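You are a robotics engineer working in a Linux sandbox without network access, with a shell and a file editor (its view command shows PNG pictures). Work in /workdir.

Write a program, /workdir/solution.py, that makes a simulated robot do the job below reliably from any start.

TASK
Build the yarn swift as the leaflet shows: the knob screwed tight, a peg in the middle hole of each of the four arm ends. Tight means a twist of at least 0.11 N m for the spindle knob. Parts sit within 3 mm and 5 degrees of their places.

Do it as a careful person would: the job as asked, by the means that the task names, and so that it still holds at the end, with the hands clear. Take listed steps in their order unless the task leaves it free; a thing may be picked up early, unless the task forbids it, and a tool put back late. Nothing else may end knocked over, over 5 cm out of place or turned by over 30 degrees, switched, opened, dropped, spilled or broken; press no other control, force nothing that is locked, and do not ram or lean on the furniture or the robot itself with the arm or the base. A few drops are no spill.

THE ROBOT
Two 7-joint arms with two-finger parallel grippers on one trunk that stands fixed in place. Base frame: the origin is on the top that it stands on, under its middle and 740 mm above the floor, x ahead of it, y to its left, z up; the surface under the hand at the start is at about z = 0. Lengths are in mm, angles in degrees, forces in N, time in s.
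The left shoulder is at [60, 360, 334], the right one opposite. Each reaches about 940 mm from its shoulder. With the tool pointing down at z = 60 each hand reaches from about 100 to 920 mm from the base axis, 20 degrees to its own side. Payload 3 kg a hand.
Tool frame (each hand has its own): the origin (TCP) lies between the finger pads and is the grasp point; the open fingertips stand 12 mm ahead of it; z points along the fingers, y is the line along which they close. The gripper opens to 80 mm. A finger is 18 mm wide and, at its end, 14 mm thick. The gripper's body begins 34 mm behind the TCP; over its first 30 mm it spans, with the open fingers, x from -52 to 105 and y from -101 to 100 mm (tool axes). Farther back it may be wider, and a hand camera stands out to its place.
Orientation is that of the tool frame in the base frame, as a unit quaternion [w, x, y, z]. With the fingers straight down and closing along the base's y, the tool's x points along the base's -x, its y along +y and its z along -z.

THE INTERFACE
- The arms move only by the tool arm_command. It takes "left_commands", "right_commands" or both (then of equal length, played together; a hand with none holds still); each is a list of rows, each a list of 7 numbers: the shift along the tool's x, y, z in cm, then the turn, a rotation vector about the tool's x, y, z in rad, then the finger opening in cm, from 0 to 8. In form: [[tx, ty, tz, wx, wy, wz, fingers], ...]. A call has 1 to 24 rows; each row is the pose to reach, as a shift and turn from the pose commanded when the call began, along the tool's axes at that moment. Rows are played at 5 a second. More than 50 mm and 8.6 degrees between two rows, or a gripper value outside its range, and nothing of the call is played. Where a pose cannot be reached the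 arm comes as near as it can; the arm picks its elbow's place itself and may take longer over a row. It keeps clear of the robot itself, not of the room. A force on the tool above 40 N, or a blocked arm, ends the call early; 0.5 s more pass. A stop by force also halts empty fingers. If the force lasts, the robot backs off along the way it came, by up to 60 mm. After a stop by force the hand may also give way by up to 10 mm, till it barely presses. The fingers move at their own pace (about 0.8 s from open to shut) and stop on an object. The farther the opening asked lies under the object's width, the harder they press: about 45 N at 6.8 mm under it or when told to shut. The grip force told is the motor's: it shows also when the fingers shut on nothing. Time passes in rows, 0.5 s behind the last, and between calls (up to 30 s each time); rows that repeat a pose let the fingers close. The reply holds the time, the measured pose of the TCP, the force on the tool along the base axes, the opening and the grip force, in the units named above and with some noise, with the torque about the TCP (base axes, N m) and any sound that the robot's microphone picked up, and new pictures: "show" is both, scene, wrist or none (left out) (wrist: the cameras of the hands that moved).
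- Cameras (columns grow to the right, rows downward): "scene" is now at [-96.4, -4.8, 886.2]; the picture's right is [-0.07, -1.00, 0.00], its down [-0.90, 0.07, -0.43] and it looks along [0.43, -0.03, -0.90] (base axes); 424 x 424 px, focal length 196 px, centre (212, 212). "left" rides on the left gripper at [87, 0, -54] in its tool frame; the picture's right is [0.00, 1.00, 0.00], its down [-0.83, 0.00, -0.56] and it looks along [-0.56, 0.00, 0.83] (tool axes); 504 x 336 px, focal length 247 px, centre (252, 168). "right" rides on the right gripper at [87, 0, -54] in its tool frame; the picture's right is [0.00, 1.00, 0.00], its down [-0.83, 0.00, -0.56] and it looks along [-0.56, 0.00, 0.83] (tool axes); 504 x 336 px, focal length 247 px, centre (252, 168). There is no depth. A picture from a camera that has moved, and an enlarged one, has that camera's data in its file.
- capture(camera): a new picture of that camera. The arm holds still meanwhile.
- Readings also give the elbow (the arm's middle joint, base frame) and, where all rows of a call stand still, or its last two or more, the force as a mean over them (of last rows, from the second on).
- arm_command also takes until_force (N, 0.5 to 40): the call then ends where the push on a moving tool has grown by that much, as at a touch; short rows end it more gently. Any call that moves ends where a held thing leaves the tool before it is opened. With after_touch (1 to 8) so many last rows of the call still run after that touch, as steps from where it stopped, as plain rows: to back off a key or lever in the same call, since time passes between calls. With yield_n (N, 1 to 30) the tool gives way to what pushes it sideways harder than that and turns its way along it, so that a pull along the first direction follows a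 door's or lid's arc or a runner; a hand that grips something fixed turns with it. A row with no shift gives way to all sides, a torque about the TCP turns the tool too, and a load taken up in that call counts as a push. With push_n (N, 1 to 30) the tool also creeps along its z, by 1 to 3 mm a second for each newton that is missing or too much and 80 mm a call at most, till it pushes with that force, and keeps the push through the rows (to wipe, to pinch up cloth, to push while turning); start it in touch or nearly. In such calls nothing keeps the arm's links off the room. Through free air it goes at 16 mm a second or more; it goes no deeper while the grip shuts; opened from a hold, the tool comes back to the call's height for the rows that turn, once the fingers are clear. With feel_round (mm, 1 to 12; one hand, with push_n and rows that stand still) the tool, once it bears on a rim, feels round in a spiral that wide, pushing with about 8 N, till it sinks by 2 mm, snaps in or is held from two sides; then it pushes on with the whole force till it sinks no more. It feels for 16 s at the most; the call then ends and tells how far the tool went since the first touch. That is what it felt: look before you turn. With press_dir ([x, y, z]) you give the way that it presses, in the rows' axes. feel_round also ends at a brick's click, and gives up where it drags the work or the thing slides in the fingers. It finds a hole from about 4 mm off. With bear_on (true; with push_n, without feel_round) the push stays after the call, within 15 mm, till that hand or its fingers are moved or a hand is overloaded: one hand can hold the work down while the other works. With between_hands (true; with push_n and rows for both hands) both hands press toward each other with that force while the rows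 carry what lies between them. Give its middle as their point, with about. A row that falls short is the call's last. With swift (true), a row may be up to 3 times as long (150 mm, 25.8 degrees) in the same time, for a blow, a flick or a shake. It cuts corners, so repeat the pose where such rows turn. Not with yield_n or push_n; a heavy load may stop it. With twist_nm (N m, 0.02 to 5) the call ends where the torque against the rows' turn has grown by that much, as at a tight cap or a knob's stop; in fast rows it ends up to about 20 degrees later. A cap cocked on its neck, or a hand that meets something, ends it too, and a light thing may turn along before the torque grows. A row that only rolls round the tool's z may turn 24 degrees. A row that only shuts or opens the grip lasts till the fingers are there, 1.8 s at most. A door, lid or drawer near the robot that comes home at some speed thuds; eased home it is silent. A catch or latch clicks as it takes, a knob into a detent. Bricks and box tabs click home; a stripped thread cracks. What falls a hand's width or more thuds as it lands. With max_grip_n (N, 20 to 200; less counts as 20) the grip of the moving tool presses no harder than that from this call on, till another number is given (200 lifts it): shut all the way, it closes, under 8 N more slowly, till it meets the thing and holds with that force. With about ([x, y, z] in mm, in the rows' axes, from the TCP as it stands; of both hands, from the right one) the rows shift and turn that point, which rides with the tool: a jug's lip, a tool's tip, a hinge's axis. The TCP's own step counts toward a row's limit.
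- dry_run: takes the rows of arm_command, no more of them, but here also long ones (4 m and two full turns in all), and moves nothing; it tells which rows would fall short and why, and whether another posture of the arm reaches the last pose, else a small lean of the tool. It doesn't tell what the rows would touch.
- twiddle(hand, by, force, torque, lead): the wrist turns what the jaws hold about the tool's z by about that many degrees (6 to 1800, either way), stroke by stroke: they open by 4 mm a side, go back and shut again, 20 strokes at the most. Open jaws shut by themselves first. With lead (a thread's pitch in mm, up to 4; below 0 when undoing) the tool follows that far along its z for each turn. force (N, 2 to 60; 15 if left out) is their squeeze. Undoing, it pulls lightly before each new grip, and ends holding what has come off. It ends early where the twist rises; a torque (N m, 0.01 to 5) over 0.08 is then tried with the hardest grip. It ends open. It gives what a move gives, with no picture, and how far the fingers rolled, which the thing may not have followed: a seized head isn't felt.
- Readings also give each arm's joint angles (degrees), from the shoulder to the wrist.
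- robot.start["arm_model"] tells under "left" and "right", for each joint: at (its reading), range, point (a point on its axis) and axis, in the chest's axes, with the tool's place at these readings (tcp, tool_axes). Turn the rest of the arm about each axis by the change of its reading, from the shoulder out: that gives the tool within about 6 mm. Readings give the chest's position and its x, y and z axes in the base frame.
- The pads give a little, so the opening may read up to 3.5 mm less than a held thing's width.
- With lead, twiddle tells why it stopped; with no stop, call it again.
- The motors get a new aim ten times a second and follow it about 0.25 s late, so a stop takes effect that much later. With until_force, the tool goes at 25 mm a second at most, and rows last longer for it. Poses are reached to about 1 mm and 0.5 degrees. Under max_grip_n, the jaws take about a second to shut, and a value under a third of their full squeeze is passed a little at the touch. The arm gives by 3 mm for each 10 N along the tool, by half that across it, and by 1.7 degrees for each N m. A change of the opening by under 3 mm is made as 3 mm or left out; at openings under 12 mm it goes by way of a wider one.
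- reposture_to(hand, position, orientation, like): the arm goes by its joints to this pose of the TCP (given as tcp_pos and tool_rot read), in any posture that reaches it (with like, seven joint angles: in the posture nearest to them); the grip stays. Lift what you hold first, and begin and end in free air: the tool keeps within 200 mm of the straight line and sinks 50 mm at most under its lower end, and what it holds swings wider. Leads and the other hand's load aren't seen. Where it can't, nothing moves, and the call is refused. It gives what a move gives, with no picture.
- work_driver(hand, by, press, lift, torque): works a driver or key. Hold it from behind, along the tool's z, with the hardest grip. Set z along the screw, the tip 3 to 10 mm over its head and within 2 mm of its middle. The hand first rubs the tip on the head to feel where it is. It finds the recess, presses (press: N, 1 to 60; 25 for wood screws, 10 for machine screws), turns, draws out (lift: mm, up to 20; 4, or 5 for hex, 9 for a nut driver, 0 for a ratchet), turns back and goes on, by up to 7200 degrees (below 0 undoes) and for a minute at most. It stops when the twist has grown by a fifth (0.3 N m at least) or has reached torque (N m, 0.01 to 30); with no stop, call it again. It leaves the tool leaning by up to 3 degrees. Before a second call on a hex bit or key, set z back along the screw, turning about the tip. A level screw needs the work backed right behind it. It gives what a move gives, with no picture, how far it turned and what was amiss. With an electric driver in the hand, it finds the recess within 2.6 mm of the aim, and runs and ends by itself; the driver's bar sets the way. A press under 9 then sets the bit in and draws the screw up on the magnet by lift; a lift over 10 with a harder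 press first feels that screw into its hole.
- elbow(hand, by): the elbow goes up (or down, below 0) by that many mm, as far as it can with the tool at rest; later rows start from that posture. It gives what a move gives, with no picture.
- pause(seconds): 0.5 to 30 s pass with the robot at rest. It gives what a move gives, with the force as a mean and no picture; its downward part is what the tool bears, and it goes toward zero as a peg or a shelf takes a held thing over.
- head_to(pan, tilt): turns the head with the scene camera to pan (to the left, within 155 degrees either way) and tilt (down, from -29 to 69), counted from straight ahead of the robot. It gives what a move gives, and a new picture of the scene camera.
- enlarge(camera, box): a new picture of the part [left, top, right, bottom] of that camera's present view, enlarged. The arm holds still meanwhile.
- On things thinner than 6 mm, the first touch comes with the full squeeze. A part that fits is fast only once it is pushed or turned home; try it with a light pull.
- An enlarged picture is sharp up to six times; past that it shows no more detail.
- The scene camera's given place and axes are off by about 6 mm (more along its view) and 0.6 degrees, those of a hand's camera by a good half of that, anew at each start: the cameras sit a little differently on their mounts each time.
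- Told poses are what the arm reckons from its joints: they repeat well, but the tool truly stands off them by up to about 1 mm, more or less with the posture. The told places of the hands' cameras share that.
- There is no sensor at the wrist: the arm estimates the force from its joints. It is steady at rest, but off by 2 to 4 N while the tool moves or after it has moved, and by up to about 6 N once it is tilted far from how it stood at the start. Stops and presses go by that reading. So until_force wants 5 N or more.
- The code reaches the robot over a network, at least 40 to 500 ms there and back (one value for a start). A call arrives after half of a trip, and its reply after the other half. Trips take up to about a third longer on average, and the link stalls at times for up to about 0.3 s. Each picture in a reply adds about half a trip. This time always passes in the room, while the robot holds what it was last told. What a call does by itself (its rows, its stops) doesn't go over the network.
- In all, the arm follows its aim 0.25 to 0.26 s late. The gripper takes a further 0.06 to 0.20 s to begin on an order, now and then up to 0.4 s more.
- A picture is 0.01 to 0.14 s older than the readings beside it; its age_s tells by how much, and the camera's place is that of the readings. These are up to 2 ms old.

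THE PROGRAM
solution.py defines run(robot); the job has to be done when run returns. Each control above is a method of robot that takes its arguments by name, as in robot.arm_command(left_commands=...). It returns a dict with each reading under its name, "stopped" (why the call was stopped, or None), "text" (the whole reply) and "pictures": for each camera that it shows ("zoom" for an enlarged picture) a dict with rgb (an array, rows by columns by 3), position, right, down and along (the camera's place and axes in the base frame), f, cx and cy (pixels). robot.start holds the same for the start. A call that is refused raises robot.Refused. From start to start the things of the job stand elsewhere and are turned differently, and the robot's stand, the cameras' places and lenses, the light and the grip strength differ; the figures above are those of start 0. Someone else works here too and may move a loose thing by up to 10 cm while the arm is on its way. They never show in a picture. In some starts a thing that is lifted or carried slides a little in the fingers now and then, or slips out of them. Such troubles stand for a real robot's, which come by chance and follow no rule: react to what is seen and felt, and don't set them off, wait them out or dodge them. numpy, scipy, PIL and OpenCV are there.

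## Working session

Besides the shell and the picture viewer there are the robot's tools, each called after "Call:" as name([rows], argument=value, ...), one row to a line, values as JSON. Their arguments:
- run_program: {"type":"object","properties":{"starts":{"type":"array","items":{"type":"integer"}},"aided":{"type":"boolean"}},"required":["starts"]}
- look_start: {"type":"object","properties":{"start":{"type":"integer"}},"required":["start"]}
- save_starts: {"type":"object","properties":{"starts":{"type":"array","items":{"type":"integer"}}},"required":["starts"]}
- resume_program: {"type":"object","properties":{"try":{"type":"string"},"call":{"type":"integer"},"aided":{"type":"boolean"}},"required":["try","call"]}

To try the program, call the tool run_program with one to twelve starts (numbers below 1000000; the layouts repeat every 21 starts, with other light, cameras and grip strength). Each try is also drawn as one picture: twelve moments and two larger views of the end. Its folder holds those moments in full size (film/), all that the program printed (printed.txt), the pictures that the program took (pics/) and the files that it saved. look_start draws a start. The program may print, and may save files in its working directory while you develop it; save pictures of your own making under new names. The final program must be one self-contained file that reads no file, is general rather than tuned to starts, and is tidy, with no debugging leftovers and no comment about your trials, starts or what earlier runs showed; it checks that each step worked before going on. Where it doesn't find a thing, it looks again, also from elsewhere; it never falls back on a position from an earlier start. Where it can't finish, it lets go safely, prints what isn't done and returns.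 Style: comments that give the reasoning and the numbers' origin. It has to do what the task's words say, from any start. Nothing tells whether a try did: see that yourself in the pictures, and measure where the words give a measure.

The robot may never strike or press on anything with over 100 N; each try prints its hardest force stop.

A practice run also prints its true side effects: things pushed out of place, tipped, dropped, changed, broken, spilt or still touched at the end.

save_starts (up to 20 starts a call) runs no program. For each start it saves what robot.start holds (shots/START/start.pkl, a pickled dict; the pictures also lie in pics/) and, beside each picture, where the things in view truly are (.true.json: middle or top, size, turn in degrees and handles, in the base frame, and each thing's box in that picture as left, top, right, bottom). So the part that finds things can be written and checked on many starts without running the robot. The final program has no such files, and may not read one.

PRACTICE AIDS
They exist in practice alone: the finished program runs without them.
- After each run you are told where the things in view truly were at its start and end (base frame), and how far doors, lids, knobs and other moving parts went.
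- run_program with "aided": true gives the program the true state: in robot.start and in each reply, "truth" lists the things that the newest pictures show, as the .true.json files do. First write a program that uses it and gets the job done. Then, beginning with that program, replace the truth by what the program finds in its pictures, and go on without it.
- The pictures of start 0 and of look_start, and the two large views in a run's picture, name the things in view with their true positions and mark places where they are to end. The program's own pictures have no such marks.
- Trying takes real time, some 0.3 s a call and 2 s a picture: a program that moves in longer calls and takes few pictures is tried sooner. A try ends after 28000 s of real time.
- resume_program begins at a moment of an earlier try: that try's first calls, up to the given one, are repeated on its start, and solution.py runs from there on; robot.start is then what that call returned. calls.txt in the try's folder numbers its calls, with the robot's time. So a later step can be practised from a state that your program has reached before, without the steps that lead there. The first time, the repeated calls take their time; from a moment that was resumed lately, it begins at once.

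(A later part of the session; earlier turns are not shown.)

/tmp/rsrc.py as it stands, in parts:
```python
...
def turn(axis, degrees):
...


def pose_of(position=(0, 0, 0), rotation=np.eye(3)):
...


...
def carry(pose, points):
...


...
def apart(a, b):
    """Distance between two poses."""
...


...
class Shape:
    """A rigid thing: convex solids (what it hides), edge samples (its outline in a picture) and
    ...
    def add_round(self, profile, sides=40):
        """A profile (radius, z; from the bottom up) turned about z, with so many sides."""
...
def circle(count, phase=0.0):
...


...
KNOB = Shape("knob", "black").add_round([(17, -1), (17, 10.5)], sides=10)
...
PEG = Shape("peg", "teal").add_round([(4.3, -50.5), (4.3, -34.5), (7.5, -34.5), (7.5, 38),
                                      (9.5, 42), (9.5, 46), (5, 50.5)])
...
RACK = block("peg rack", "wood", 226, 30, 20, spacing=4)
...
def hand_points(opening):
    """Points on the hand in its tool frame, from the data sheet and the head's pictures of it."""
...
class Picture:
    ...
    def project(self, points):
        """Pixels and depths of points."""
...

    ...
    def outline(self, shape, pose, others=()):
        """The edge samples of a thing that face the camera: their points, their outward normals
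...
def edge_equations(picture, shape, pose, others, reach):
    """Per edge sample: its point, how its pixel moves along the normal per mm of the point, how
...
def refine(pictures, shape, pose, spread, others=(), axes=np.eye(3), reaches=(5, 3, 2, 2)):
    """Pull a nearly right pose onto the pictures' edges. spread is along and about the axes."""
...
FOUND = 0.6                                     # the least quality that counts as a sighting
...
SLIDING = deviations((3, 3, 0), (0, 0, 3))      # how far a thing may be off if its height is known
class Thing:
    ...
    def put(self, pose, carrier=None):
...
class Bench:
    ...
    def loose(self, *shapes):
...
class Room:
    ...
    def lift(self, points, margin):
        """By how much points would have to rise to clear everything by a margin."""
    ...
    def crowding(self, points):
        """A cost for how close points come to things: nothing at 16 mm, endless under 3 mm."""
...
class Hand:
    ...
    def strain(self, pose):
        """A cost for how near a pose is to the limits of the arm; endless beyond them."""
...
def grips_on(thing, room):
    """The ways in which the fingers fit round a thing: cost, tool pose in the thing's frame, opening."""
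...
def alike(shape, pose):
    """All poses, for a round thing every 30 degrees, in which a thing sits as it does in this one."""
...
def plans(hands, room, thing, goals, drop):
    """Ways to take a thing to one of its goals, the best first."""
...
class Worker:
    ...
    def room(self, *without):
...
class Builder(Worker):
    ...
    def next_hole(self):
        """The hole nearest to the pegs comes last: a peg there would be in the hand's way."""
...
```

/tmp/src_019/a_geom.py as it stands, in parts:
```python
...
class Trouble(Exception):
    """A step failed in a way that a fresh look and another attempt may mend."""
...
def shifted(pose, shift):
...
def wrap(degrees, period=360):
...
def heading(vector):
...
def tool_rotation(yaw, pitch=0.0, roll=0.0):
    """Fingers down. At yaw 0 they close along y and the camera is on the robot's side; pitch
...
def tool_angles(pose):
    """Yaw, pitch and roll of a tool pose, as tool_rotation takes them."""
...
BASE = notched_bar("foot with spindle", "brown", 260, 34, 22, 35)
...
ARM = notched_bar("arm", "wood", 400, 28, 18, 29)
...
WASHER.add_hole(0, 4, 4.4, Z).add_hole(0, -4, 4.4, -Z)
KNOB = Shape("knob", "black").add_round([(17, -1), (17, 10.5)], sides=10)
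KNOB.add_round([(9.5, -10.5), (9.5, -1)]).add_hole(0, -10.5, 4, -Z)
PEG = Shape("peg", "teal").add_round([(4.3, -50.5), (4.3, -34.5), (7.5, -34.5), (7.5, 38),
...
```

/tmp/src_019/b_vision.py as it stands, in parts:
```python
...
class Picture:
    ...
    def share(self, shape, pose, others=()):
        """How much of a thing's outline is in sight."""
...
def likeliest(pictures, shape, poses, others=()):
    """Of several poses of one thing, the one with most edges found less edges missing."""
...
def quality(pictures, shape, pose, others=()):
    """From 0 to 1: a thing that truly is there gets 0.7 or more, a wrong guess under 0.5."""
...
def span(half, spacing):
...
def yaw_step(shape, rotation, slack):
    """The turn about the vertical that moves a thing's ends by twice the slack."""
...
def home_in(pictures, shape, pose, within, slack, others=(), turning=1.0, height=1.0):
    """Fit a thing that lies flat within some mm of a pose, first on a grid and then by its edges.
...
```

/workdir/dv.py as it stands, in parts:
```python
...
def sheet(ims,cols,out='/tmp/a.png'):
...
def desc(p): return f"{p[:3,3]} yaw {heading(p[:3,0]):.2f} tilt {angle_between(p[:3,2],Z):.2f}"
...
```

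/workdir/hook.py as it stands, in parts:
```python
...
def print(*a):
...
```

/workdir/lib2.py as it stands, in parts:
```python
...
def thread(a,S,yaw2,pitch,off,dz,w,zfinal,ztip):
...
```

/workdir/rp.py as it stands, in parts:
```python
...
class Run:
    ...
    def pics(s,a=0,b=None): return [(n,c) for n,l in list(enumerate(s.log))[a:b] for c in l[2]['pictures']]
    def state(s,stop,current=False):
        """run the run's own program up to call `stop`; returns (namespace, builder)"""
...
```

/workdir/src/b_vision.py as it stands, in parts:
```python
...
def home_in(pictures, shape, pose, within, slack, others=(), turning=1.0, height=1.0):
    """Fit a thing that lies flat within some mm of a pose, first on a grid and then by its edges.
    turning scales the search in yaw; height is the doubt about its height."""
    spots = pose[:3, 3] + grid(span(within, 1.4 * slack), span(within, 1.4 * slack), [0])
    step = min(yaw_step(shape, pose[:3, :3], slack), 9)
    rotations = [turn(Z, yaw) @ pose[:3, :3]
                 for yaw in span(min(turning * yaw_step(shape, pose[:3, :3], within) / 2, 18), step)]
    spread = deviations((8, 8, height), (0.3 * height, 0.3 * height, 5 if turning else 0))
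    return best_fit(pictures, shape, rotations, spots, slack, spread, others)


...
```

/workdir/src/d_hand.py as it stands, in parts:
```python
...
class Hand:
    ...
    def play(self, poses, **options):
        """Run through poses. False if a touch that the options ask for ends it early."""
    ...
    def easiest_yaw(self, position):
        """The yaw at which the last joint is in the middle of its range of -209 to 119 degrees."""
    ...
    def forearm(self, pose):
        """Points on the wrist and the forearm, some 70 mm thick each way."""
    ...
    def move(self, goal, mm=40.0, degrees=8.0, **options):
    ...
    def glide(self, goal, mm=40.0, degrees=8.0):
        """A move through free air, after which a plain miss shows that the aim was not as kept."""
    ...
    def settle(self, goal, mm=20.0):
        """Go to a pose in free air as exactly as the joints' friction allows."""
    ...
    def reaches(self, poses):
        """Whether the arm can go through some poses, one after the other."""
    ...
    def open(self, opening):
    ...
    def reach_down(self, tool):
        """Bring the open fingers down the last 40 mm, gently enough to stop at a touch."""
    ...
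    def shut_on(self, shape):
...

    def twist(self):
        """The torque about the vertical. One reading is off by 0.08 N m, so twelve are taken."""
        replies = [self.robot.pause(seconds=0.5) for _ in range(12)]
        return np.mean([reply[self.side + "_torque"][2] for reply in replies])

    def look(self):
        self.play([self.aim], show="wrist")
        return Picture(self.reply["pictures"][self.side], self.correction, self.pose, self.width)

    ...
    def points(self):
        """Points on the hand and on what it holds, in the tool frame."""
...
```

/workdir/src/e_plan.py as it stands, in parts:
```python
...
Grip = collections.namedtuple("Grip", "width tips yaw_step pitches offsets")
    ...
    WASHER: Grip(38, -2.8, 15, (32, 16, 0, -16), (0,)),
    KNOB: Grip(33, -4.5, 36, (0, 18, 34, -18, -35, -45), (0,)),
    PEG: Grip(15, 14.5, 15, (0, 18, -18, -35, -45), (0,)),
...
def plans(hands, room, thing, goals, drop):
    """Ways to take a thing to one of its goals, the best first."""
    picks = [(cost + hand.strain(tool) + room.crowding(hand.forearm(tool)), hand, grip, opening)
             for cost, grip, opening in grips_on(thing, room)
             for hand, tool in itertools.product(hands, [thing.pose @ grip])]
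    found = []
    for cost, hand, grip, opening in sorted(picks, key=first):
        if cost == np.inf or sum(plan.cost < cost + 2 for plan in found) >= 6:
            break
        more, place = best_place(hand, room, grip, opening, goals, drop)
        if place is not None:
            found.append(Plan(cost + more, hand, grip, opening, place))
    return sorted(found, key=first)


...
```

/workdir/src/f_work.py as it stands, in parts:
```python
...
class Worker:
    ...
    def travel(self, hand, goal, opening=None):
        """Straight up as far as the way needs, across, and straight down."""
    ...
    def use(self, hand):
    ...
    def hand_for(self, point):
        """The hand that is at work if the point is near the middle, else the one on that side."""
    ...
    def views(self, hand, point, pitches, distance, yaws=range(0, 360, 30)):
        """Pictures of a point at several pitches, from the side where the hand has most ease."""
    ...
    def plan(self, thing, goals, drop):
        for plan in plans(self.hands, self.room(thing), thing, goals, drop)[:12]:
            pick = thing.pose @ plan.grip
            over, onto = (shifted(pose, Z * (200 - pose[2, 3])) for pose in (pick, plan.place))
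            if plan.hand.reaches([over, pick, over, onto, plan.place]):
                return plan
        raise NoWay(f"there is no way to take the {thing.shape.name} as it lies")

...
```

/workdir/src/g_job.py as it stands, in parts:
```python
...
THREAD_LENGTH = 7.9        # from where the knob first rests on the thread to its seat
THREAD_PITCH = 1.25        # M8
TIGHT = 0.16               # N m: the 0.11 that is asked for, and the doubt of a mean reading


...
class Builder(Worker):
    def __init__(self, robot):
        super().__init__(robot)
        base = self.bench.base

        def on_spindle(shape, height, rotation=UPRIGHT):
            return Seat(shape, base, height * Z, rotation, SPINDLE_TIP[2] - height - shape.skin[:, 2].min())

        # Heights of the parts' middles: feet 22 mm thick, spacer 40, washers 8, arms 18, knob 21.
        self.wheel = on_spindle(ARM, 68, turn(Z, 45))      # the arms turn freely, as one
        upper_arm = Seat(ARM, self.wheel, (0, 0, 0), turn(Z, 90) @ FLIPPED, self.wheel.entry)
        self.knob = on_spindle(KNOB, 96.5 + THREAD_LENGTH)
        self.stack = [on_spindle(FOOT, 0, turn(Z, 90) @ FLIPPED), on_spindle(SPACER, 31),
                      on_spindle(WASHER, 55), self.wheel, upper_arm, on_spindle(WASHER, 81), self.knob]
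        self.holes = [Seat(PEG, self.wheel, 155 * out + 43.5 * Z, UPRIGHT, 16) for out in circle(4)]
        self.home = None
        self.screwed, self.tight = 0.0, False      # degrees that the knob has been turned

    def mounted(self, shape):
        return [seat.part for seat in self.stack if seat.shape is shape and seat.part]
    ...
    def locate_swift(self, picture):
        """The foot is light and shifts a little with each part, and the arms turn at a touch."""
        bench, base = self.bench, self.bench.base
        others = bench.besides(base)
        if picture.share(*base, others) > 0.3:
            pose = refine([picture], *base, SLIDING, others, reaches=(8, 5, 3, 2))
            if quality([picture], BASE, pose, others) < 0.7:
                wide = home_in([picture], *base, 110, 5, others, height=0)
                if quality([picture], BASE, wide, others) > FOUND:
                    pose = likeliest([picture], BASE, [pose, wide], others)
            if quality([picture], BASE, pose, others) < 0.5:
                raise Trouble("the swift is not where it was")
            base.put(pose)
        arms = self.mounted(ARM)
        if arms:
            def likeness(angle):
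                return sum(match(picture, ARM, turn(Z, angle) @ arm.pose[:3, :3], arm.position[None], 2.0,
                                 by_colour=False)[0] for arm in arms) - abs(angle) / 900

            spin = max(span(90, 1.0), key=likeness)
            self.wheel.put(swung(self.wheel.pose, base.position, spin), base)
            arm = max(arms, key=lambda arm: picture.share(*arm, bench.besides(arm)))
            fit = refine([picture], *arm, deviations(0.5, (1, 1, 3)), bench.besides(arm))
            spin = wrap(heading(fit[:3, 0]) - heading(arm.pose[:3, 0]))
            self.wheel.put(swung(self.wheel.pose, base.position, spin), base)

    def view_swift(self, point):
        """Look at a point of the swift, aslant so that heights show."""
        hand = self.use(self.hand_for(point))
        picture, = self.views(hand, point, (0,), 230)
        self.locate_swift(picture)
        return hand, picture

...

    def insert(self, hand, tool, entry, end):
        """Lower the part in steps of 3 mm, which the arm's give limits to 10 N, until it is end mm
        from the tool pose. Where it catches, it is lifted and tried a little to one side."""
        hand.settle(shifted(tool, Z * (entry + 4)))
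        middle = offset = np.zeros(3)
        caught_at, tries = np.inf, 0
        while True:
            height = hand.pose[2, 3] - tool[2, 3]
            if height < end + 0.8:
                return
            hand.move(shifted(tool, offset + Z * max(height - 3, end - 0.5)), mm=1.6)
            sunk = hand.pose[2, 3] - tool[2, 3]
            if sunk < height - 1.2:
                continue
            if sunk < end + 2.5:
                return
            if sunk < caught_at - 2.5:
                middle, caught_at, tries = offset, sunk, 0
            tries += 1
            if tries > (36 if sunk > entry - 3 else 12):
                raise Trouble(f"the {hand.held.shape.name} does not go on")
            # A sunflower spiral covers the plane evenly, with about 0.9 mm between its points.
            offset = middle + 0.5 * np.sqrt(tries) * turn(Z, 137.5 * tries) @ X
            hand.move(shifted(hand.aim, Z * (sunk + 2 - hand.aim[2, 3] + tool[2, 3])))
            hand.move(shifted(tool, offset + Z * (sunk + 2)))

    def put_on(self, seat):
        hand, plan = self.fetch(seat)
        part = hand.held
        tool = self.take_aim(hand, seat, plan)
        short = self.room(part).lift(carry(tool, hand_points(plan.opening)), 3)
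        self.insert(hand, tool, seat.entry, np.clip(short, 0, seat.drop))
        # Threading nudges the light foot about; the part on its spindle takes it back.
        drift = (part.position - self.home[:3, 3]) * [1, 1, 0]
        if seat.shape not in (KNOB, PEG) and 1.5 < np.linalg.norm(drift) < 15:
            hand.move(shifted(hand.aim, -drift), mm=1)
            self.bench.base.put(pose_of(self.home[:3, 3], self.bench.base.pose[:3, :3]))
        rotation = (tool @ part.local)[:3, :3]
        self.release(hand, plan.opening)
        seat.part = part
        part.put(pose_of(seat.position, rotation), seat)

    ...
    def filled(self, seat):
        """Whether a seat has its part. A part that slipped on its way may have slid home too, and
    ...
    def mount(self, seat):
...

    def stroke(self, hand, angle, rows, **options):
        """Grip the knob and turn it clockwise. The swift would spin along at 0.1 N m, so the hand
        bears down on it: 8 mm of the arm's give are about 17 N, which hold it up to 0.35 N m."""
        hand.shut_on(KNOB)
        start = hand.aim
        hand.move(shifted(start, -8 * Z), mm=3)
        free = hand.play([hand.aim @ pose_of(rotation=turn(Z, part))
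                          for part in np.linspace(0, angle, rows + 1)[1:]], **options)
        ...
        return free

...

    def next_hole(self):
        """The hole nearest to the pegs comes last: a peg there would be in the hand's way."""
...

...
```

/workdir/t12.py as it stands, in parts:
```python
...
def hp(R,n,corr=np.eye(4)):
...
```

```bash
cd /workdir && cat > t18.py <<'E'
from rp import *
np.set_printoptions(precision=1,suppress=True,linewidth=200)
R=Run('020_start0')
print([(n,R.log[n][0]) for n in range(686,700)])
for n in range(689,695):
    if R.log[n][0]=='dry_run': print(R.log[n][2]['text'][:300])
ns,b=R.state(689)
globals().update({k:v for k,v in ns.items() if k not in('print','__name__')})
part=min(b.bench.loose(PEG),key=lambda p:apart(p.pose,b.bench.base.pose)); seat=b.next_hole(); room=b.room(part)
print(part.position,seat.position,[t.position for t in b.bench.loose(RACK)])
G=list(grips_on(part,room)); print(len(G),[round(g[0],1) for g in G][:20])
P=plans(b.hands,room,part,alike(*seat),1); print([(round(p.cost,1),p.hand.side) for p in P])
c,grip,op=min(G,key=first)
for goal in alike(*seat)[:3]:
    tool=goal@grip; pts=carry(tool,hand_points(op)); print(tool[:3,3],room.lift(pts,3),[h.strain(tool) for h in b.hands])
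E
python3 t18.py
```

```text
[(686, 'arm_command'), (687, 'arm_command'), (688, 'arm_command'), (689, 'dry_run'), (690, 'dry_run'), (691, 'dry_run'), (692, 'dry_run'), (693, 'dry_run'), (694, 'dry_run'), (695, 'arm_command'), (696, 'arm_command'), (697, 'arm_command'), (698, 'arm_command'), (699, 'arm_command')]
right hand would fall short: row 1, 2, 3, 4, 5 (row 1: the arm would meet the other arm; short by 233.0 mm and 26.0 degrees; another posture of the arm reaches the last pose)
right hand would fall short: row 1, 2, 3, 4, 5 (row 1: the arm would meet the other arm; short by 234.0 mm and 22.0 degrees; another posture of the arm reaches the last pose)
right hand would fall short: row 1, 2, 3, 4 (row 1: the arm would meet the other arm; short by 252.0 mm and 18.0 degrees; another posture of the arm reaches the last pose)
right hand would fall short: row 2, 3, 4, 5, 6 (row 2: the arm would meet the other arm; short by 232.0 mm and 30.0 degrees; another posture of the arm reaches the last pose)
right hand would fall short: row 2, 3, 4, 5, 6 (row 2: the arm would meet the other arm; short by 232.0 mm and 34.0 degrees; another posture of the arm reaches the last pose)
right hand would fall short: row 2, 3, 4, 5 (row 2: the arm would meet the other arm; short by 242.0 mm and 40.0 degrees; another posture of the arm reaches the last pose)
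[415.2 170.1  65.5] [ 622.5 -129.8  133.5] [array([415.6, 257.5,  16.3])]
83 [9.0, 10.5, 15.0, 7.0, 14.5, 9.0, 3.0, 14.5, 6.0, 1.0, 4.5, 6.0, 8.5, 12.0, 0.0, 4.5, 6.0, 8.5, 12.0, 0.0]
[(np.float64(0.7), 'right'), (np.float64(0.7), 'right'), (np.float64(0.7), 'right'), (np.float64(1.7), 'right'), (np.float64(1.7), 'right'), (np.float64(1.7), 'right')]
[ 622.5 -129.8  160. ] -45.99999555861285 [np.float64(3.414103721885743), np.float64(2.478954162039978)]
[ 622.5 -129.8  160. ] -45.99999566175828 [inf, np.float64(2.0638414625085524)]
[ 622.5 -129.8  160. ] -45.99999711884249 [inf, np.float64(1.9924305702357372)]
```

```bash
cd /workdir && cat > t19.py <<'E'
from t12 import *
R=Run('020_start0')
print(R.pics(438,470),R.pics(668,686))
C=pose_of([-0.1,3.,1.4])
ims=[]
for n,c in R.pics(438,468)+R.pics(668,686):
    if c=='zoom': continue
    p=hp(R,n,C)
    pos=np.array([515,280,21.5]) if n<453 else np.array([513.7,-19.3,126.4]) if 460<n<600 else np.array([516,-19,118.5])
    if 453<n<460: continue
    u,d=p.project(pos); s=32*p.f/d
    M=np.array([[300/(2*s),0,0],[0,300/(2*s),0]],float); M[:,2]=150-u*300/(2*s)
    im=cv2.warpAffine(np.clip(255*(p.rgb/255)**0.6,0,255).astype(np.uint8),M,(300,300),flags=cv2.INTER_CUBIC)
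    pts=p.outline(KNOB,pose_of(pos,turn(Z,90)))[0]
    for q in p.project(pts)[0]: cv2.circle(im,tuple(int(v) for v in M@[*q,1]),1,(0,255,0),-1)
    cv2.putText(im,f"{n} {d:.0f}",(3,14),0,.5,(255,255,0)); ims.append(im)
sheet(ims,4)
E
python3 t19.py
```

```text
[(439, 'left'), (441, 'left'), (444, 'left'), (451, 'left'), (456, 'left'), (457, 'zoom'), (465, 'left'), (467, 'left')] [(671, 'left'), (673, 'left'), (684, 'left')]
```

View /tmp/a.png

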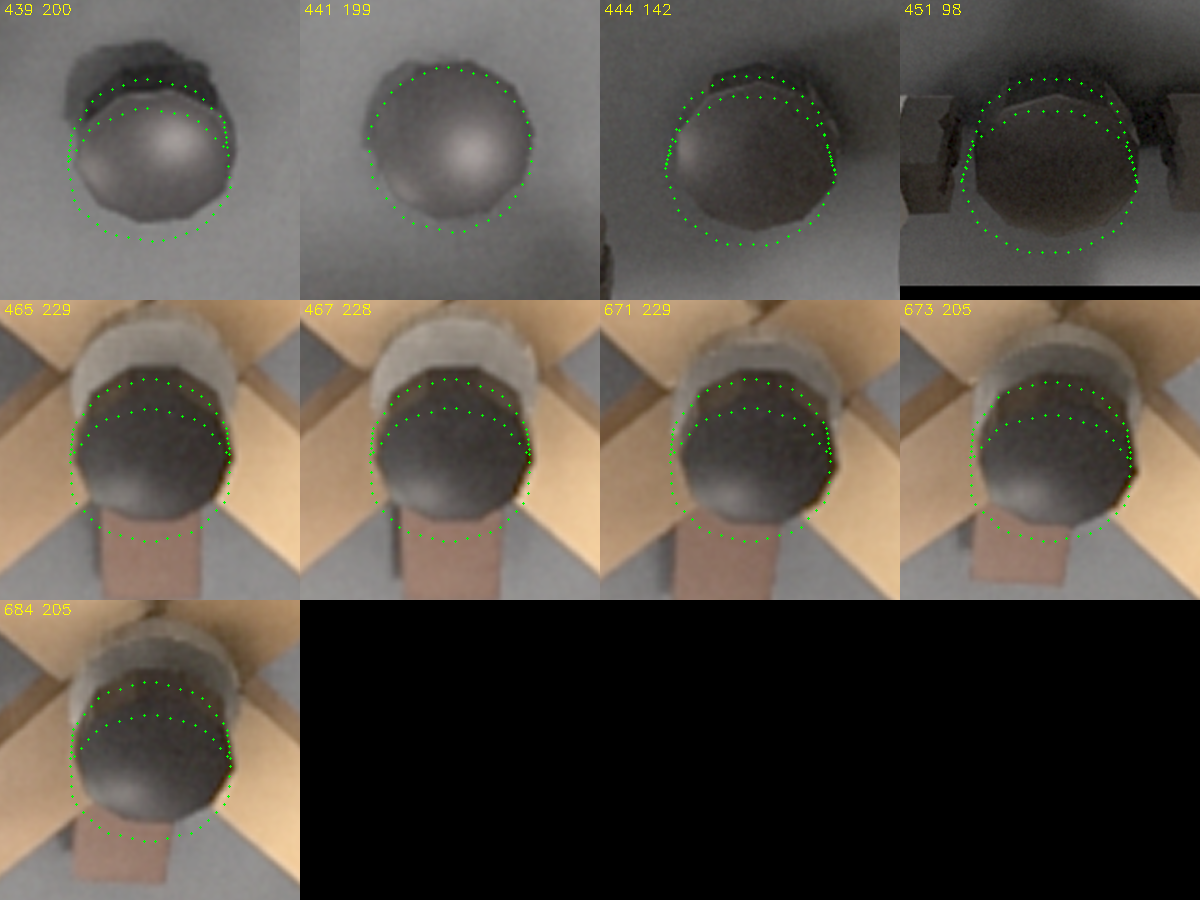

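```bash
cd /workdir && cat > t20.py <<'E'
from t12 import *
R=Run('020_start0')
ns,b=R.state(40); C=b.hands[1].correction
P={n:hp(R,n,C) for n in (439,441,444,451,465,671,673,684)}
def mk(z0,z1,r):
    K=Shape("knob","black").add_round([(r,z0),(r,z1)],sides=10); K.add_round([(9.5,-10.5),(9.5,z0)]); return K
out=[]
for z0,z1,r in itertools.product((-5.5,-4.5,-3.5,-2.5),(5.5,6.5,7.5,8.5),(16.5,17,17.5)):
    K=mk(z0,z1,r); s=[]
    for ns_,pos,yaw in (((439,441,444,451),(515,280,21.5),38),((671,673,684),(516,-19,118.5),49)):
        ps=[P[n] for n in ns_]
        fits=[refine(ps,K,pose_of(pos,turn(Z,y)),SLIDING*[1,1,1,1,1,3]) for y in (0,12,24)]
        def sc(f):
            e=[edge_equations(p,K,f,(),3) for p in ps]; o=np.concatenate([x[2] for x in e]); c=np.concatenate([x[3] for x in e]); return np.sum(c*np.exp(-(o/0.7)**2))/len(o)
        f=max(fits,key=sc); s.append((sc(f),f))
    out.append((s[0][0]+s[1][0],z0,z1,r,round(s[0][0],2),round(s[1][0],2),desc(s[0][1]),desc(s[1][1])))
for o in sorted(out,reverse=True)[:6]: print(o[1:])
E
python3 t20.py
```

```text
(-4.5, 7.5, 17, np.float64(0.58), np.float64(0.5), '[514.92 280.45  21.5 ] yaw 0.39 tilt 0.00', '[516.58 -19.95 118.5 ] yaw -5.92 tilt 0.00')
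(-3.5, 7.5, 17, np.float64(0.57), np.float64(0.49), '[514.86 280.49  21.5 ] yaw 0.44 tilt 0.00', '[516.58 -19.65 118.5 ] yaw -6.13 tilt 0.00')
(-2.5, 8.5, 17, np.float64(0.55), np.float64(0.49), '[514.44 280.89  21.5 ] yaw 34.98 tilt 0.00', '[516.54 -19.   118.5 ] yaw -6.29 tilt 0.00')
(-3.5, 8.5, 17, np.float64(0.53), np.float64(0.48), '[514.47 280.83  21.5 ] yaw 35.10 tilt 0.00', '[516.52 -19.21 118.5 ] yaw -6.34 tilt 0.00')
(-2.5, 7.5, 17, np.float64(0.53), np.float64(0.46), '[514.86 280.49  21.5 ] yaw 0.61 tilt 0.00', '[516.51 -19.27 118.5 ] yaw -5.67 tilt 0.00')
(-5.5, 7.5, 17, np.float64(0.53), np.float64(0.46), '[514.94 280.42  21.5 ] yaw -0.53 tilt 0.00', '[516.53 -20.07 118.5 ] yaw -5.51 tilt 0.00')
```

```bash
cd /workdir && cat > ed.py <<'E'
def sub(f,a,b):
    f='/workdir/'+f; s=open(f).read(); assert s.count(a)==1,(f,a[:60],s.count(a)); open(f,'w').write(s.replace(a,b))
def between(f,a,b,new):
    f='/workdir/'+f; s=open(f).read(); assert s.count(a)==1,(f,a,s.count(a)); i=s.index(a); j=s.index(b,i) if b else len(s); open(f,'w').write(s[:i]+new+s[j:])
E
python3 - <<'E'
from ed import *
sub('src/a_geom.py','''KNOB = Shape("knob", "black").add_round([(17, -1), (17, 10.5)], sides=10)
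KNOB.add_round([(9.5, -10.5), (9.5, -1)])''','''KNOB = Shape("knob", "black").add_round([(17, -4), (17, 7.5)], sides=10)      # under a low dome
KNOB.add_round([(9.5, -10.5), (9.5, -4)])''')
sub('src/e_plan.py','KNOB: Grip(33, -4.5,','KNOB: Grip(33, -6.0,')
sub('src/b_vision.py','''    rotations = [turn(Z, yaw) @ pose[:3, :3]
                 for yaw in span(min(turning * yaw_step(shape, pose[:3, :3], within) / 2, 18), step)]
''','''    rotations = [turn(Z, yaw) @ pose[:3, :3]
                 for yaw in span(turning * min(yaw_step(shape, pose[:3, :3], within) / 2, 18), step)]
''')
between('src/d_hand.py','    def twist(self):','    def look(self):','')
sub('src/e_plan.py','''    picks = [(cost + hand.strain(tool) + room.crowding(hand.forearm(tool)), hand, grip, opening)''',
'''    picks = [(cost + hand.strain(tool) + room.crowding(hand.forearm(tool)) + hand.parked, hand, grip, opening)''')
sub('src/f_work.py','if plan.hand.reaches([over','if self.use(plan.hand).reaches([over')
f='src/g_job.py'
between(f,'''        if picture.share(*base, others) > 0.3:''','''        arms = self.mounted(ARM)''','''        if picture.share(*base, others) > 0.2:
            pose = refine([picture], *base, SLIDING, others, reaches=(8, 5, 3, 2))
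            for within, slack, turning in ((12, 2, 8), (110, 5, 1)):      # spun, or pushed away
                if quality([picture], BASE, pose, others) < 0.7:
                    fit = home_in([picture], *base, within, slack, others, turning, height=0)
                    if quality([picture], BASE, fit, others) > FOUND:
                        pose = likeliest([picture], BASE, [pose, fit], others)
            if quality([picture], BASE, pose, others) < 0.5:
                raise Trouble("the swift is not where it was")
            base.put(pose)
''')
sub(f,'''        """Look at a point of the swift, aslant so that heights show."""
        hand = self.use(self.hand_for(point))
        picture, = self.views(hand, point, (0,), 230)
''','''        """Look at a point of the swift, aslant so that heights show, and across its foot."""
        hand = self.use(self.hand_for(point))
        yaws = heading(self.bench.base.pose[:3, 0]) + np.array([-120, -90, -60, 60, 90, 120])
        picture, = self.views(hand, point, (0,), 230, yaws)
''')
between(f,'''    def insert(self''','''    def put_on(self''','''    def insert(self, hand, tool, entry, end):
        """Lower the part in steps of 3 mm, which the arm's give limits to 10 N, until it is end mm
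        from the tool pose. It may catch at the mouth, or on the shoulder under the thread."""
        def at(height, aside=0.0):
            return shifted(tool, offset + aside + Z * height)

        offset, caught_at, tries = np.zeros(3), np.inf, 0
        hand.settle(at(entry + 4))
        while (height := hand.pose[2, 3] - tool[2, 3]) > end + 0.8:
            hand.move(at(max(height - 3, end - 0.5)), mm=1.6)
            sunk = hand.pose[2, 3] - tool[2, 3]
            if sunk < height - 1.2:
                continue
            if sunk < end + 2.5:
                return
            if sunk < caught_at - 2.5:
                caught_at, tries = sunk, 0
            tries += 1
            if tries > (24 if sunk > entry - 3 else 12):
                raise Trouble(f"the {hand.held.shape.name} does not go on")
            way = turn(Z, 137.5 * tries) @ X
            if sunk > entry - 3 and tries > 1:
                # A sunflower spiral covers the plane evenly, with about 1.3 mm between its points.
                hand.move(at(sunk + 2))
                offset = 0.75 * np.sqrt(tries - 1) * way
                hand.move(at(sunk + 2))
            # To and fro under a touch too light to drag the foot, it drops in as it passes the middle.
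            sweep = np.concatenate([[0, 0.8], -span(1.6, 0.4), [-0.8, 0]])
            hand.play([at(sunk - 0.4, part * way) for part in sweep])

''')
between(f,'''    def stroke(self''','''    def next_hole(self''','''    def stroke(self, hand):
        """One grip on the knob and a clockwise turn, slow near the seat. Once the twist rises, the
        turn goes on in small steps until two readings together show the knob tight."""
        def bear_down():
            # The swift would spin along at 0.1 N m; 8 mm of the arm's give are 17 N, good for 0.35.
            hand.move(shifted(hand.aim, -8 * Z), mm=3)

        def roll(angle, rows, **options):
            turns = np.linspace(0, angle, rows + 1)[1:]
            return hand.play([hand.aim @ pose_of(rotation=turn(Z, part)) for part in turns], **options)

        hand.shut_on(KNOB)
        start = tool_angles(hand.pose)[0]
        bear_down()
        angle, rows = (144, 12) if self.screwed < FULL_THREAD - 720 else (72, 20)
        if roll(angle, rows, twist_nm=0.2) or not self.free_twists:
            self.free_twists.append(hand.torque[2])
        else:
            bear_down()      # the stop has taken the push off
            twists = []
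            while len(twists) < 6 and not self.tight:
                roll(3, 2)
                twists.append(hand.torque[2] - np.mean(self.free_twists))
                self.tight = sum(twists[-2:]) / 2 > TIGHT
            print("twists", self.screwed + wrap(start - tool_angles(hand.pose)[0]), np.round(twists, 2).tolist(), round(np.mean(self.free_twists), 2), round(np.std(self.free_twists), 2))
        self.screwed += wrap(start - tool_angles(hand.pose)[0])
        hand.move(shifted(hand.aim, Z * (hand.pose[2, 3] - hand.aim[2, 3])))
        hand.open(46)
        self.knob.local[2, 3] = 96.5 + THREAD_LENGTH * (not self.tight) * max(0, 1 - self.screwed / FULL_THREAD)
        self.knob.part.put(pose_of(self.knob.position, turn(Z, tool_angles(hand.pose)[0])), self.knob)

    def tighten(self):
        """Screw the knob down, stroke by stroke."""
        def ready():
            # The pads come onto flats of the ten-sided head, at a height that suits the whole thread.
            flat, axis = heading(self.knob.part.pose[:3, 0]), self.bench.base.position
            yaw = flat + 36 * round((hand.easiest_yaw(axis) + 72 - flat) / 36)
            return pose_of(axis + 105.5 * Z, tool_rotation(yaw))

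        self.mount(self.knob)
        hand = self.use(self.hand_for(self.knob.position))
        self.travel(hand, shifted(ready(), 45 * Z), 46)
        hand.reach_down(ready())
        while not self.tight and self.screwed < FULL_THREAD + 1080:
            hand.glide(ready())
            self.stroke(hand)
        if not (self.tight and self.filled(self.knob)):
            self.screwed, self.tight = self.screwed - 360, False
            raise Trouble("the knob does not come tight")

''')
sub(f,'''THREAD_PITCH = 1.25        # M8
TIGHT = 0.16               # N m: the 0.11 that is asked for, and the doubt of a mean reading
''','''FULL_THREAD = 360 * THREAD_LENGTH / 1.25      # degrees, at the pitch of M8
TIGHT = 0.17               # N m over the free turn: the 0.11 asked for, and a reading's doubt of 0.06
''')
sub(f,'''        self.screwed, self.tight = 0.0, False      # degrees that the knob has been turned
''','''        self.screwed, self.tight = 0.0, False      # degrees that the knob has been turned
        self.free_twists = []                      # torque readings while it still turns freely
''')
sub(f,'''    def put_on(self, seat):
''','''    def put_on(self, seat):
        if seat is self.knob:
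            self.screwed, self.tight, seat.local[2, 3] = 0.0, False, 96.5 + THREAD_LENGTH
''')
E
./build.sh
```

```text
1940 solution.py
```

Call:
run_program(starts=[0,2])

```text
start 0: the program ran to its end; ended at 522 s after 357 calls; force stops 0; side effects: none; picture: runs/025_start0/film.png
truly, at the start (base frame, mm): cross foot middle [410.0, -315.0, 22.0], turned 90.0 degrees; swift spacer middle [515.0, -230.0, 31.0], turned 90.0 degrees; swift arm middle [620.0, -256.0, 20.0], turned 90.0 degrees; nylon washer middle [515.0, -310.0, 15.0], turned 90.0 degrees; swift arm middle [620.0, 216.0, 20.0], turned 90.0 degrees; nylon washer middle [407.0, -56.0, 15.0], turned -30.0 degrees; yarn peg middle [415.0, 170.0, 66.0], turned 90.0 degrees; yarn peg middle [415.0, 228.0, 66.0], turned 90.0 degrees; yarn peg middle [415.0, 286.0, 66.0], turned 90.0 degrees; yarn peg middle [415.0, 344.0, 66.0], turned 90.0 degrees; spindle knob middle [515.0, 280.0, 22.0], turned 90.0 degrees; swift foot with spindle middle [515.0, -20.0, 67.0], turned 90.0 degrees; grey project board middle [515.0, -20.0, 16.0], turned 90.0 degrees; yarn swift leaflet middle [208.0, -31.0, 133.0], turned 80.0 degrees
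truly, at the end (base frame, mm): cross foot middle [514.0, -21.0, 22.0], turned -180.0 degrees; swift spacer middle [514.0, -20.0, 53.0], turned 148.0 degrees; swift arm middle [620.0, -256.0, 20.0], turned 90.0 degrees; swift arm middle [620.0, 216.0, 20.0], turned 90.0 degrees; nylon washer middle [520.0, 370.0, 15.0], turned 60.0 degrees; yarn peg middle [415.0, 170.0, 66.0], turned 90.0 degrees; yarn peg middle [415.0, 228.0, 66.0], turned 90.0 degrees; yarn peg middle [415.0, 286.0, 66.0], turned 90.0 degrees; yarn peg middle [415.0, 344.0, 66.0], turned 90.0 degrees; spindle knob middle [515.0, 280.0, 22.0], turned 90.0 degrees; orange t-shirt middle [338.0, 569.0, 31.0], its own corners (two of the hem, then the upper outer ends) [[327.0, 601.0, 9.0], [320.0, 575.0, 1.0], [252.0, 511.0, 1.0], [438.0, 597.0, 2.0]], the middle of its top edge [355.0, 526.0, 2.0], 22% lying open
[196] Once more: the washer cannot be made out in the fingers.
[217] Once more: the washer cannot be made out in the fingers.
[240] Once more: the washer cannot be made out in the fingers.
[262] Once more: the washer cannot be made out in the fingers.
[287] Once more: the washer cannot be made out in the fingers.
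[310] Once more: the washer cannot be made out in the fingers.
[333] Once more: the washer cannot be made out in the fingers.
[354] Once more: the washer cannot be made out in the fingers.
[354] Stopped: a step has failed eight times.
calls 357 cpu 46

start 2: the program ran to its end; ended at 763 s after 544 calls; force stops 0; side effects: none; picture: runs/025_start2/film.png
truly, at the start (base frame, mm): cross foot middle [410.0, -315.0, 22.0], turned 90.0 degrees; swift spacer middle [515.0, -230.0, 31.0], turned 90.0 degrees; swift arm middle [601.0, -375.0, 20.0], turned 83.0 degrees; nylon washer middle [515.0, -310.0, 15.0], turned 90.0 degrees; swift arm middle [620.0, 216.0, 20.0], turned 90.0 degrees; nylon washer middle [294.0, 239.0, 4.0], turned -50.0 degrees; yarn peg middle [415.0, 170.0, 66.0], turned 90.0 degrees; yarn peg middle [415.0, 228.0, 66.0], turned 90.0 degrees; yarn peg middle [415.0, 286.0, 66.0], turned 90.0 degrees; yarn peg middle [415.0, 344.0, 66.0], turned 90.0 degrees; spindle knob middle [474.0, 273.0, 22.0], turned 5.0 degrees; swift foot with spindle middle [515.0, -20.0, 67.0], turned 90.0 degrees; grey project board middle [515.0, -20.0, 16.0], turned 90.0 degrees
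truly, at the end (base frame, mm): cross foot middle [515.0, -19.0, 22.0], turned 180.0 degrees; swift arm middle [515.0, -19.0, 90.0], turned 135.0 degrees; swift arm middle [515.0, -19.0, 90.0], turned 45.0 degrees; nylon washer middle [515.0, -19.0, 103.0], turned -50.0 degrees; yarn peg middle [415.0, 170.0, 66.0], turned 90.0 degrees; yarn peg middle [415.0, 228.0, 66.0], turned 90.0 degrees; yarn peg middle [415.0, 286.0, 66.0], turned 90.0 degrees; yarn peg middle [415.0, 344.0, 66.0], turned 90.0 degrees; spindle knob middle [474.0, 273.0, 22.0], turned 5.0 degrees; orange t-shirt middle [338.0, 569.0, 31.0], its own corners (two of the hem, then the upper outer ends) [[327.0, 601.0, 9.0], [320.0, 575.0, 1.0], [252.0, 511.0, 1.0], [438.0, 597.0, 2.0]], the middle of its top edge [355.0, 526.0, 2.0], 22% lying open
[302] Once more: the washer cannot be made out in the fingers.
[368] Once more: the knob has moved.
[391] Once more: the knob has moved.
[419] Once more: the knob has moved.
[444] Once more: the knob has moved.
[467] Once more: the knob has moved.
[491] Once more: the knob has moved.
[516] Once more: the knob has moved.
[541] Once more: the knob has moved.
[541] Stopped: a step has failed eight times.
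calls 544 cpu 65
```

```bash
cd /workdir && ls && wc -l src/*.py && cat build.sh && cat rp.py && cat t19.py && cat t12.py | head -40
```

```text
build.sh
cal.pkl
dv.py
ed.py
exp_snag.py
hook.py
lib0.py
lib1.py
lib2.py
mont.py
mosaic.py
pics
rp.py
runs
shots
solution.py
src
start0
t1.py
t10.py
t11.py
t12.py
t13.py
t14.py
t15.py
t16.py
t17.py
t18.py
t19.py
t2.py
t20.py
t3.py
t4.py
t5.py
t6.py
t7.py
t8.py
t9.py
t_gather.py
t_slip.py
  297 src/a_geom.py
  424 src/b_vision.py
  270 src/c_bench.py
  174 src/d_hand.py
  102 src/e_plan.py
  233 src/f_work.py
  377 src/g_job.py
 1877 total
#!/bin/bash
cd /workdir
if [ "$1" = final ]; then cat src/*.py > solution.py; else cat src/*.py hook.py > solution.py; fi
python3 -c "import ast;ast.parse(open('solution.py').read())" && wc -l solution.py
"""Replay a recorded run offline: from rp import *; R=Run('runs/019_start0'); R.pic(n) ..."""
import pickle,sys,os,time,json
import numpy as np
from PIL import Image
def source(path=None):
    return open(path).read() if path else ''.join(open('/workdir/src/'+f).read() for f in sorted(os.listdir('/workdir/src')) if f.endswith('.py'))
class Halt(BaseException): pass
class Run:
    def __init__(s,d):
        s.d=d if d.startswith('/') else '/workdir/runs/'+d; s.log=pickle.load(open(s.d+'/log.pkl','rb'))
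        fs=sorted((f for f in os.listdir(s.d+'/pics') if f.endswith('.png') and not f.startswith('000_')),key=lambda f:int(f.split('_')[0]))
        s.file=dict(zip(s.pics(1),fs)); s.file.update({(0,c):f'000_{c}.png' for c in ('scene','left','right')})
    def reply(s,n):
        r=dict(s.log[n][2]); r['pictures']={c:dict(p,rgb=np.array(Image.open(s.d+'/pics/'+s.file[n,c]).convert('RGB'))) for c,p in r['pictures'].items()}
        return r
    def pics(s,a=0,b=None): return [(n,c) for n,l in list(enumerate(s.log))[a:b] for c in l[2]['pictures']]
    def state(s,stop,current=False):
        """run the run's own program up to call `stop`; returns (namespace, builder)"""
        ns={'_REPLAY':True}; src=source() if current else open(s.d+'/solution.py').read().split('# ---- development hook')[0]
        open('/tmp/rsrc.py','w').write(src); exec(compile(src,'/tmp/rsrc.py','exec'),ns); ns['print']=lambda *a:None
        run=s
        class Rb:
            n=0; start=run.reply(0); Refused=RuntimeError
            def __getattr__(r,name):
                def call(**k):
                    Rb.n+=1
                    if Rb.n>stop: raise Halt()
                    assert run.log[Rb.n][0]==name,(Rb.n,name,run.log[Rb.n][0])
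                    return run.reply(Rb.n)
                return call
        b=ns['Builder'](Rb())
        try: b.build()
        except Halt: pass
        return ns,b
from t12 import *
R=Run('020_start0')
print(R.pics(438,470),R.pics(668,686))
C=pose_of([-0.1,3.,1.4])
ims=[]
for n,c in R.pics(438,468)+R.pics(668,686):
    if c=='zoom': continue
    p=hp(R,n,C)
    pos=np.array([515,280,21.5]) if n<453 else np.array([513.7,-19.3,126.4]) if 460<n<600 else np.array([516,-19,118.5])
    if 453<n<460: continue
    u,d=p.project(pos); s=32*p.f/d
    M=np.array([[300/(2*s),0,0],[0,300/(2*s),0]],float); M[:,2]=150-u*300/(2*s)
    im=cv2.warpAffine(np.clip(255*(p.rgb/255)**0.6,0,255).astype(np.uint8),M,(300,300),flags=cv2.INTER_CUBIC)
    pts=p.outline(KNOB,pose_of(pos,turn(Z,90)))[0]
    for q in p.project(pts)[0]: cv2.circle(im,tuple(int(v) for v in M@[*q,1]),1,(0,255,0),-1)
    cv2.putText(im,f"{n} {d:.0f}",(3,14),0,.5,(255,255,0)); ims.append(im)
sheet(ims,4)
from dv import *
from rp import Run
R=Run('019_start0')
def hp(R,n,corr=np.eye(4)):
    r=R.reply(n); c=list(r['pictures'])[0]; m=n
    while R.log[m][0]!='arm_command': m-=1
    rr=R.log[m][2]; h=list(rr['pictures'])[0]; q=rr[h+'_tool_rot']
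    return Picture(r['pictures'][c],corr,pose_of(rr[h+'_tcp_pos'],Rotation.from_quat([q[1],q[2],q[3],q[0]]).as_matrix()),rr[h+'_grip_width'])
if __name__=='__main__':
    ps=[hp(R,n) for n,c in R.pics(9,23)]
    T=pose_of((515,-20,22),turn(Z,90))
    own=[refine([p],BASE,home_in([p],BASE,T,12,2.5,height=5),deviations(10,3)) for p in ps]
    for p,o in zip(ps,own): print(desc(o),support([p],BASE,o))
    C,P=calibrate(ps,BASE,own); print(C[:3,3],desc(P),[round(support([p],BASE,P),2) for p in ps])
    sheet([draw(p,[(BASE,P)]) for p in ps[:4]],2)
```

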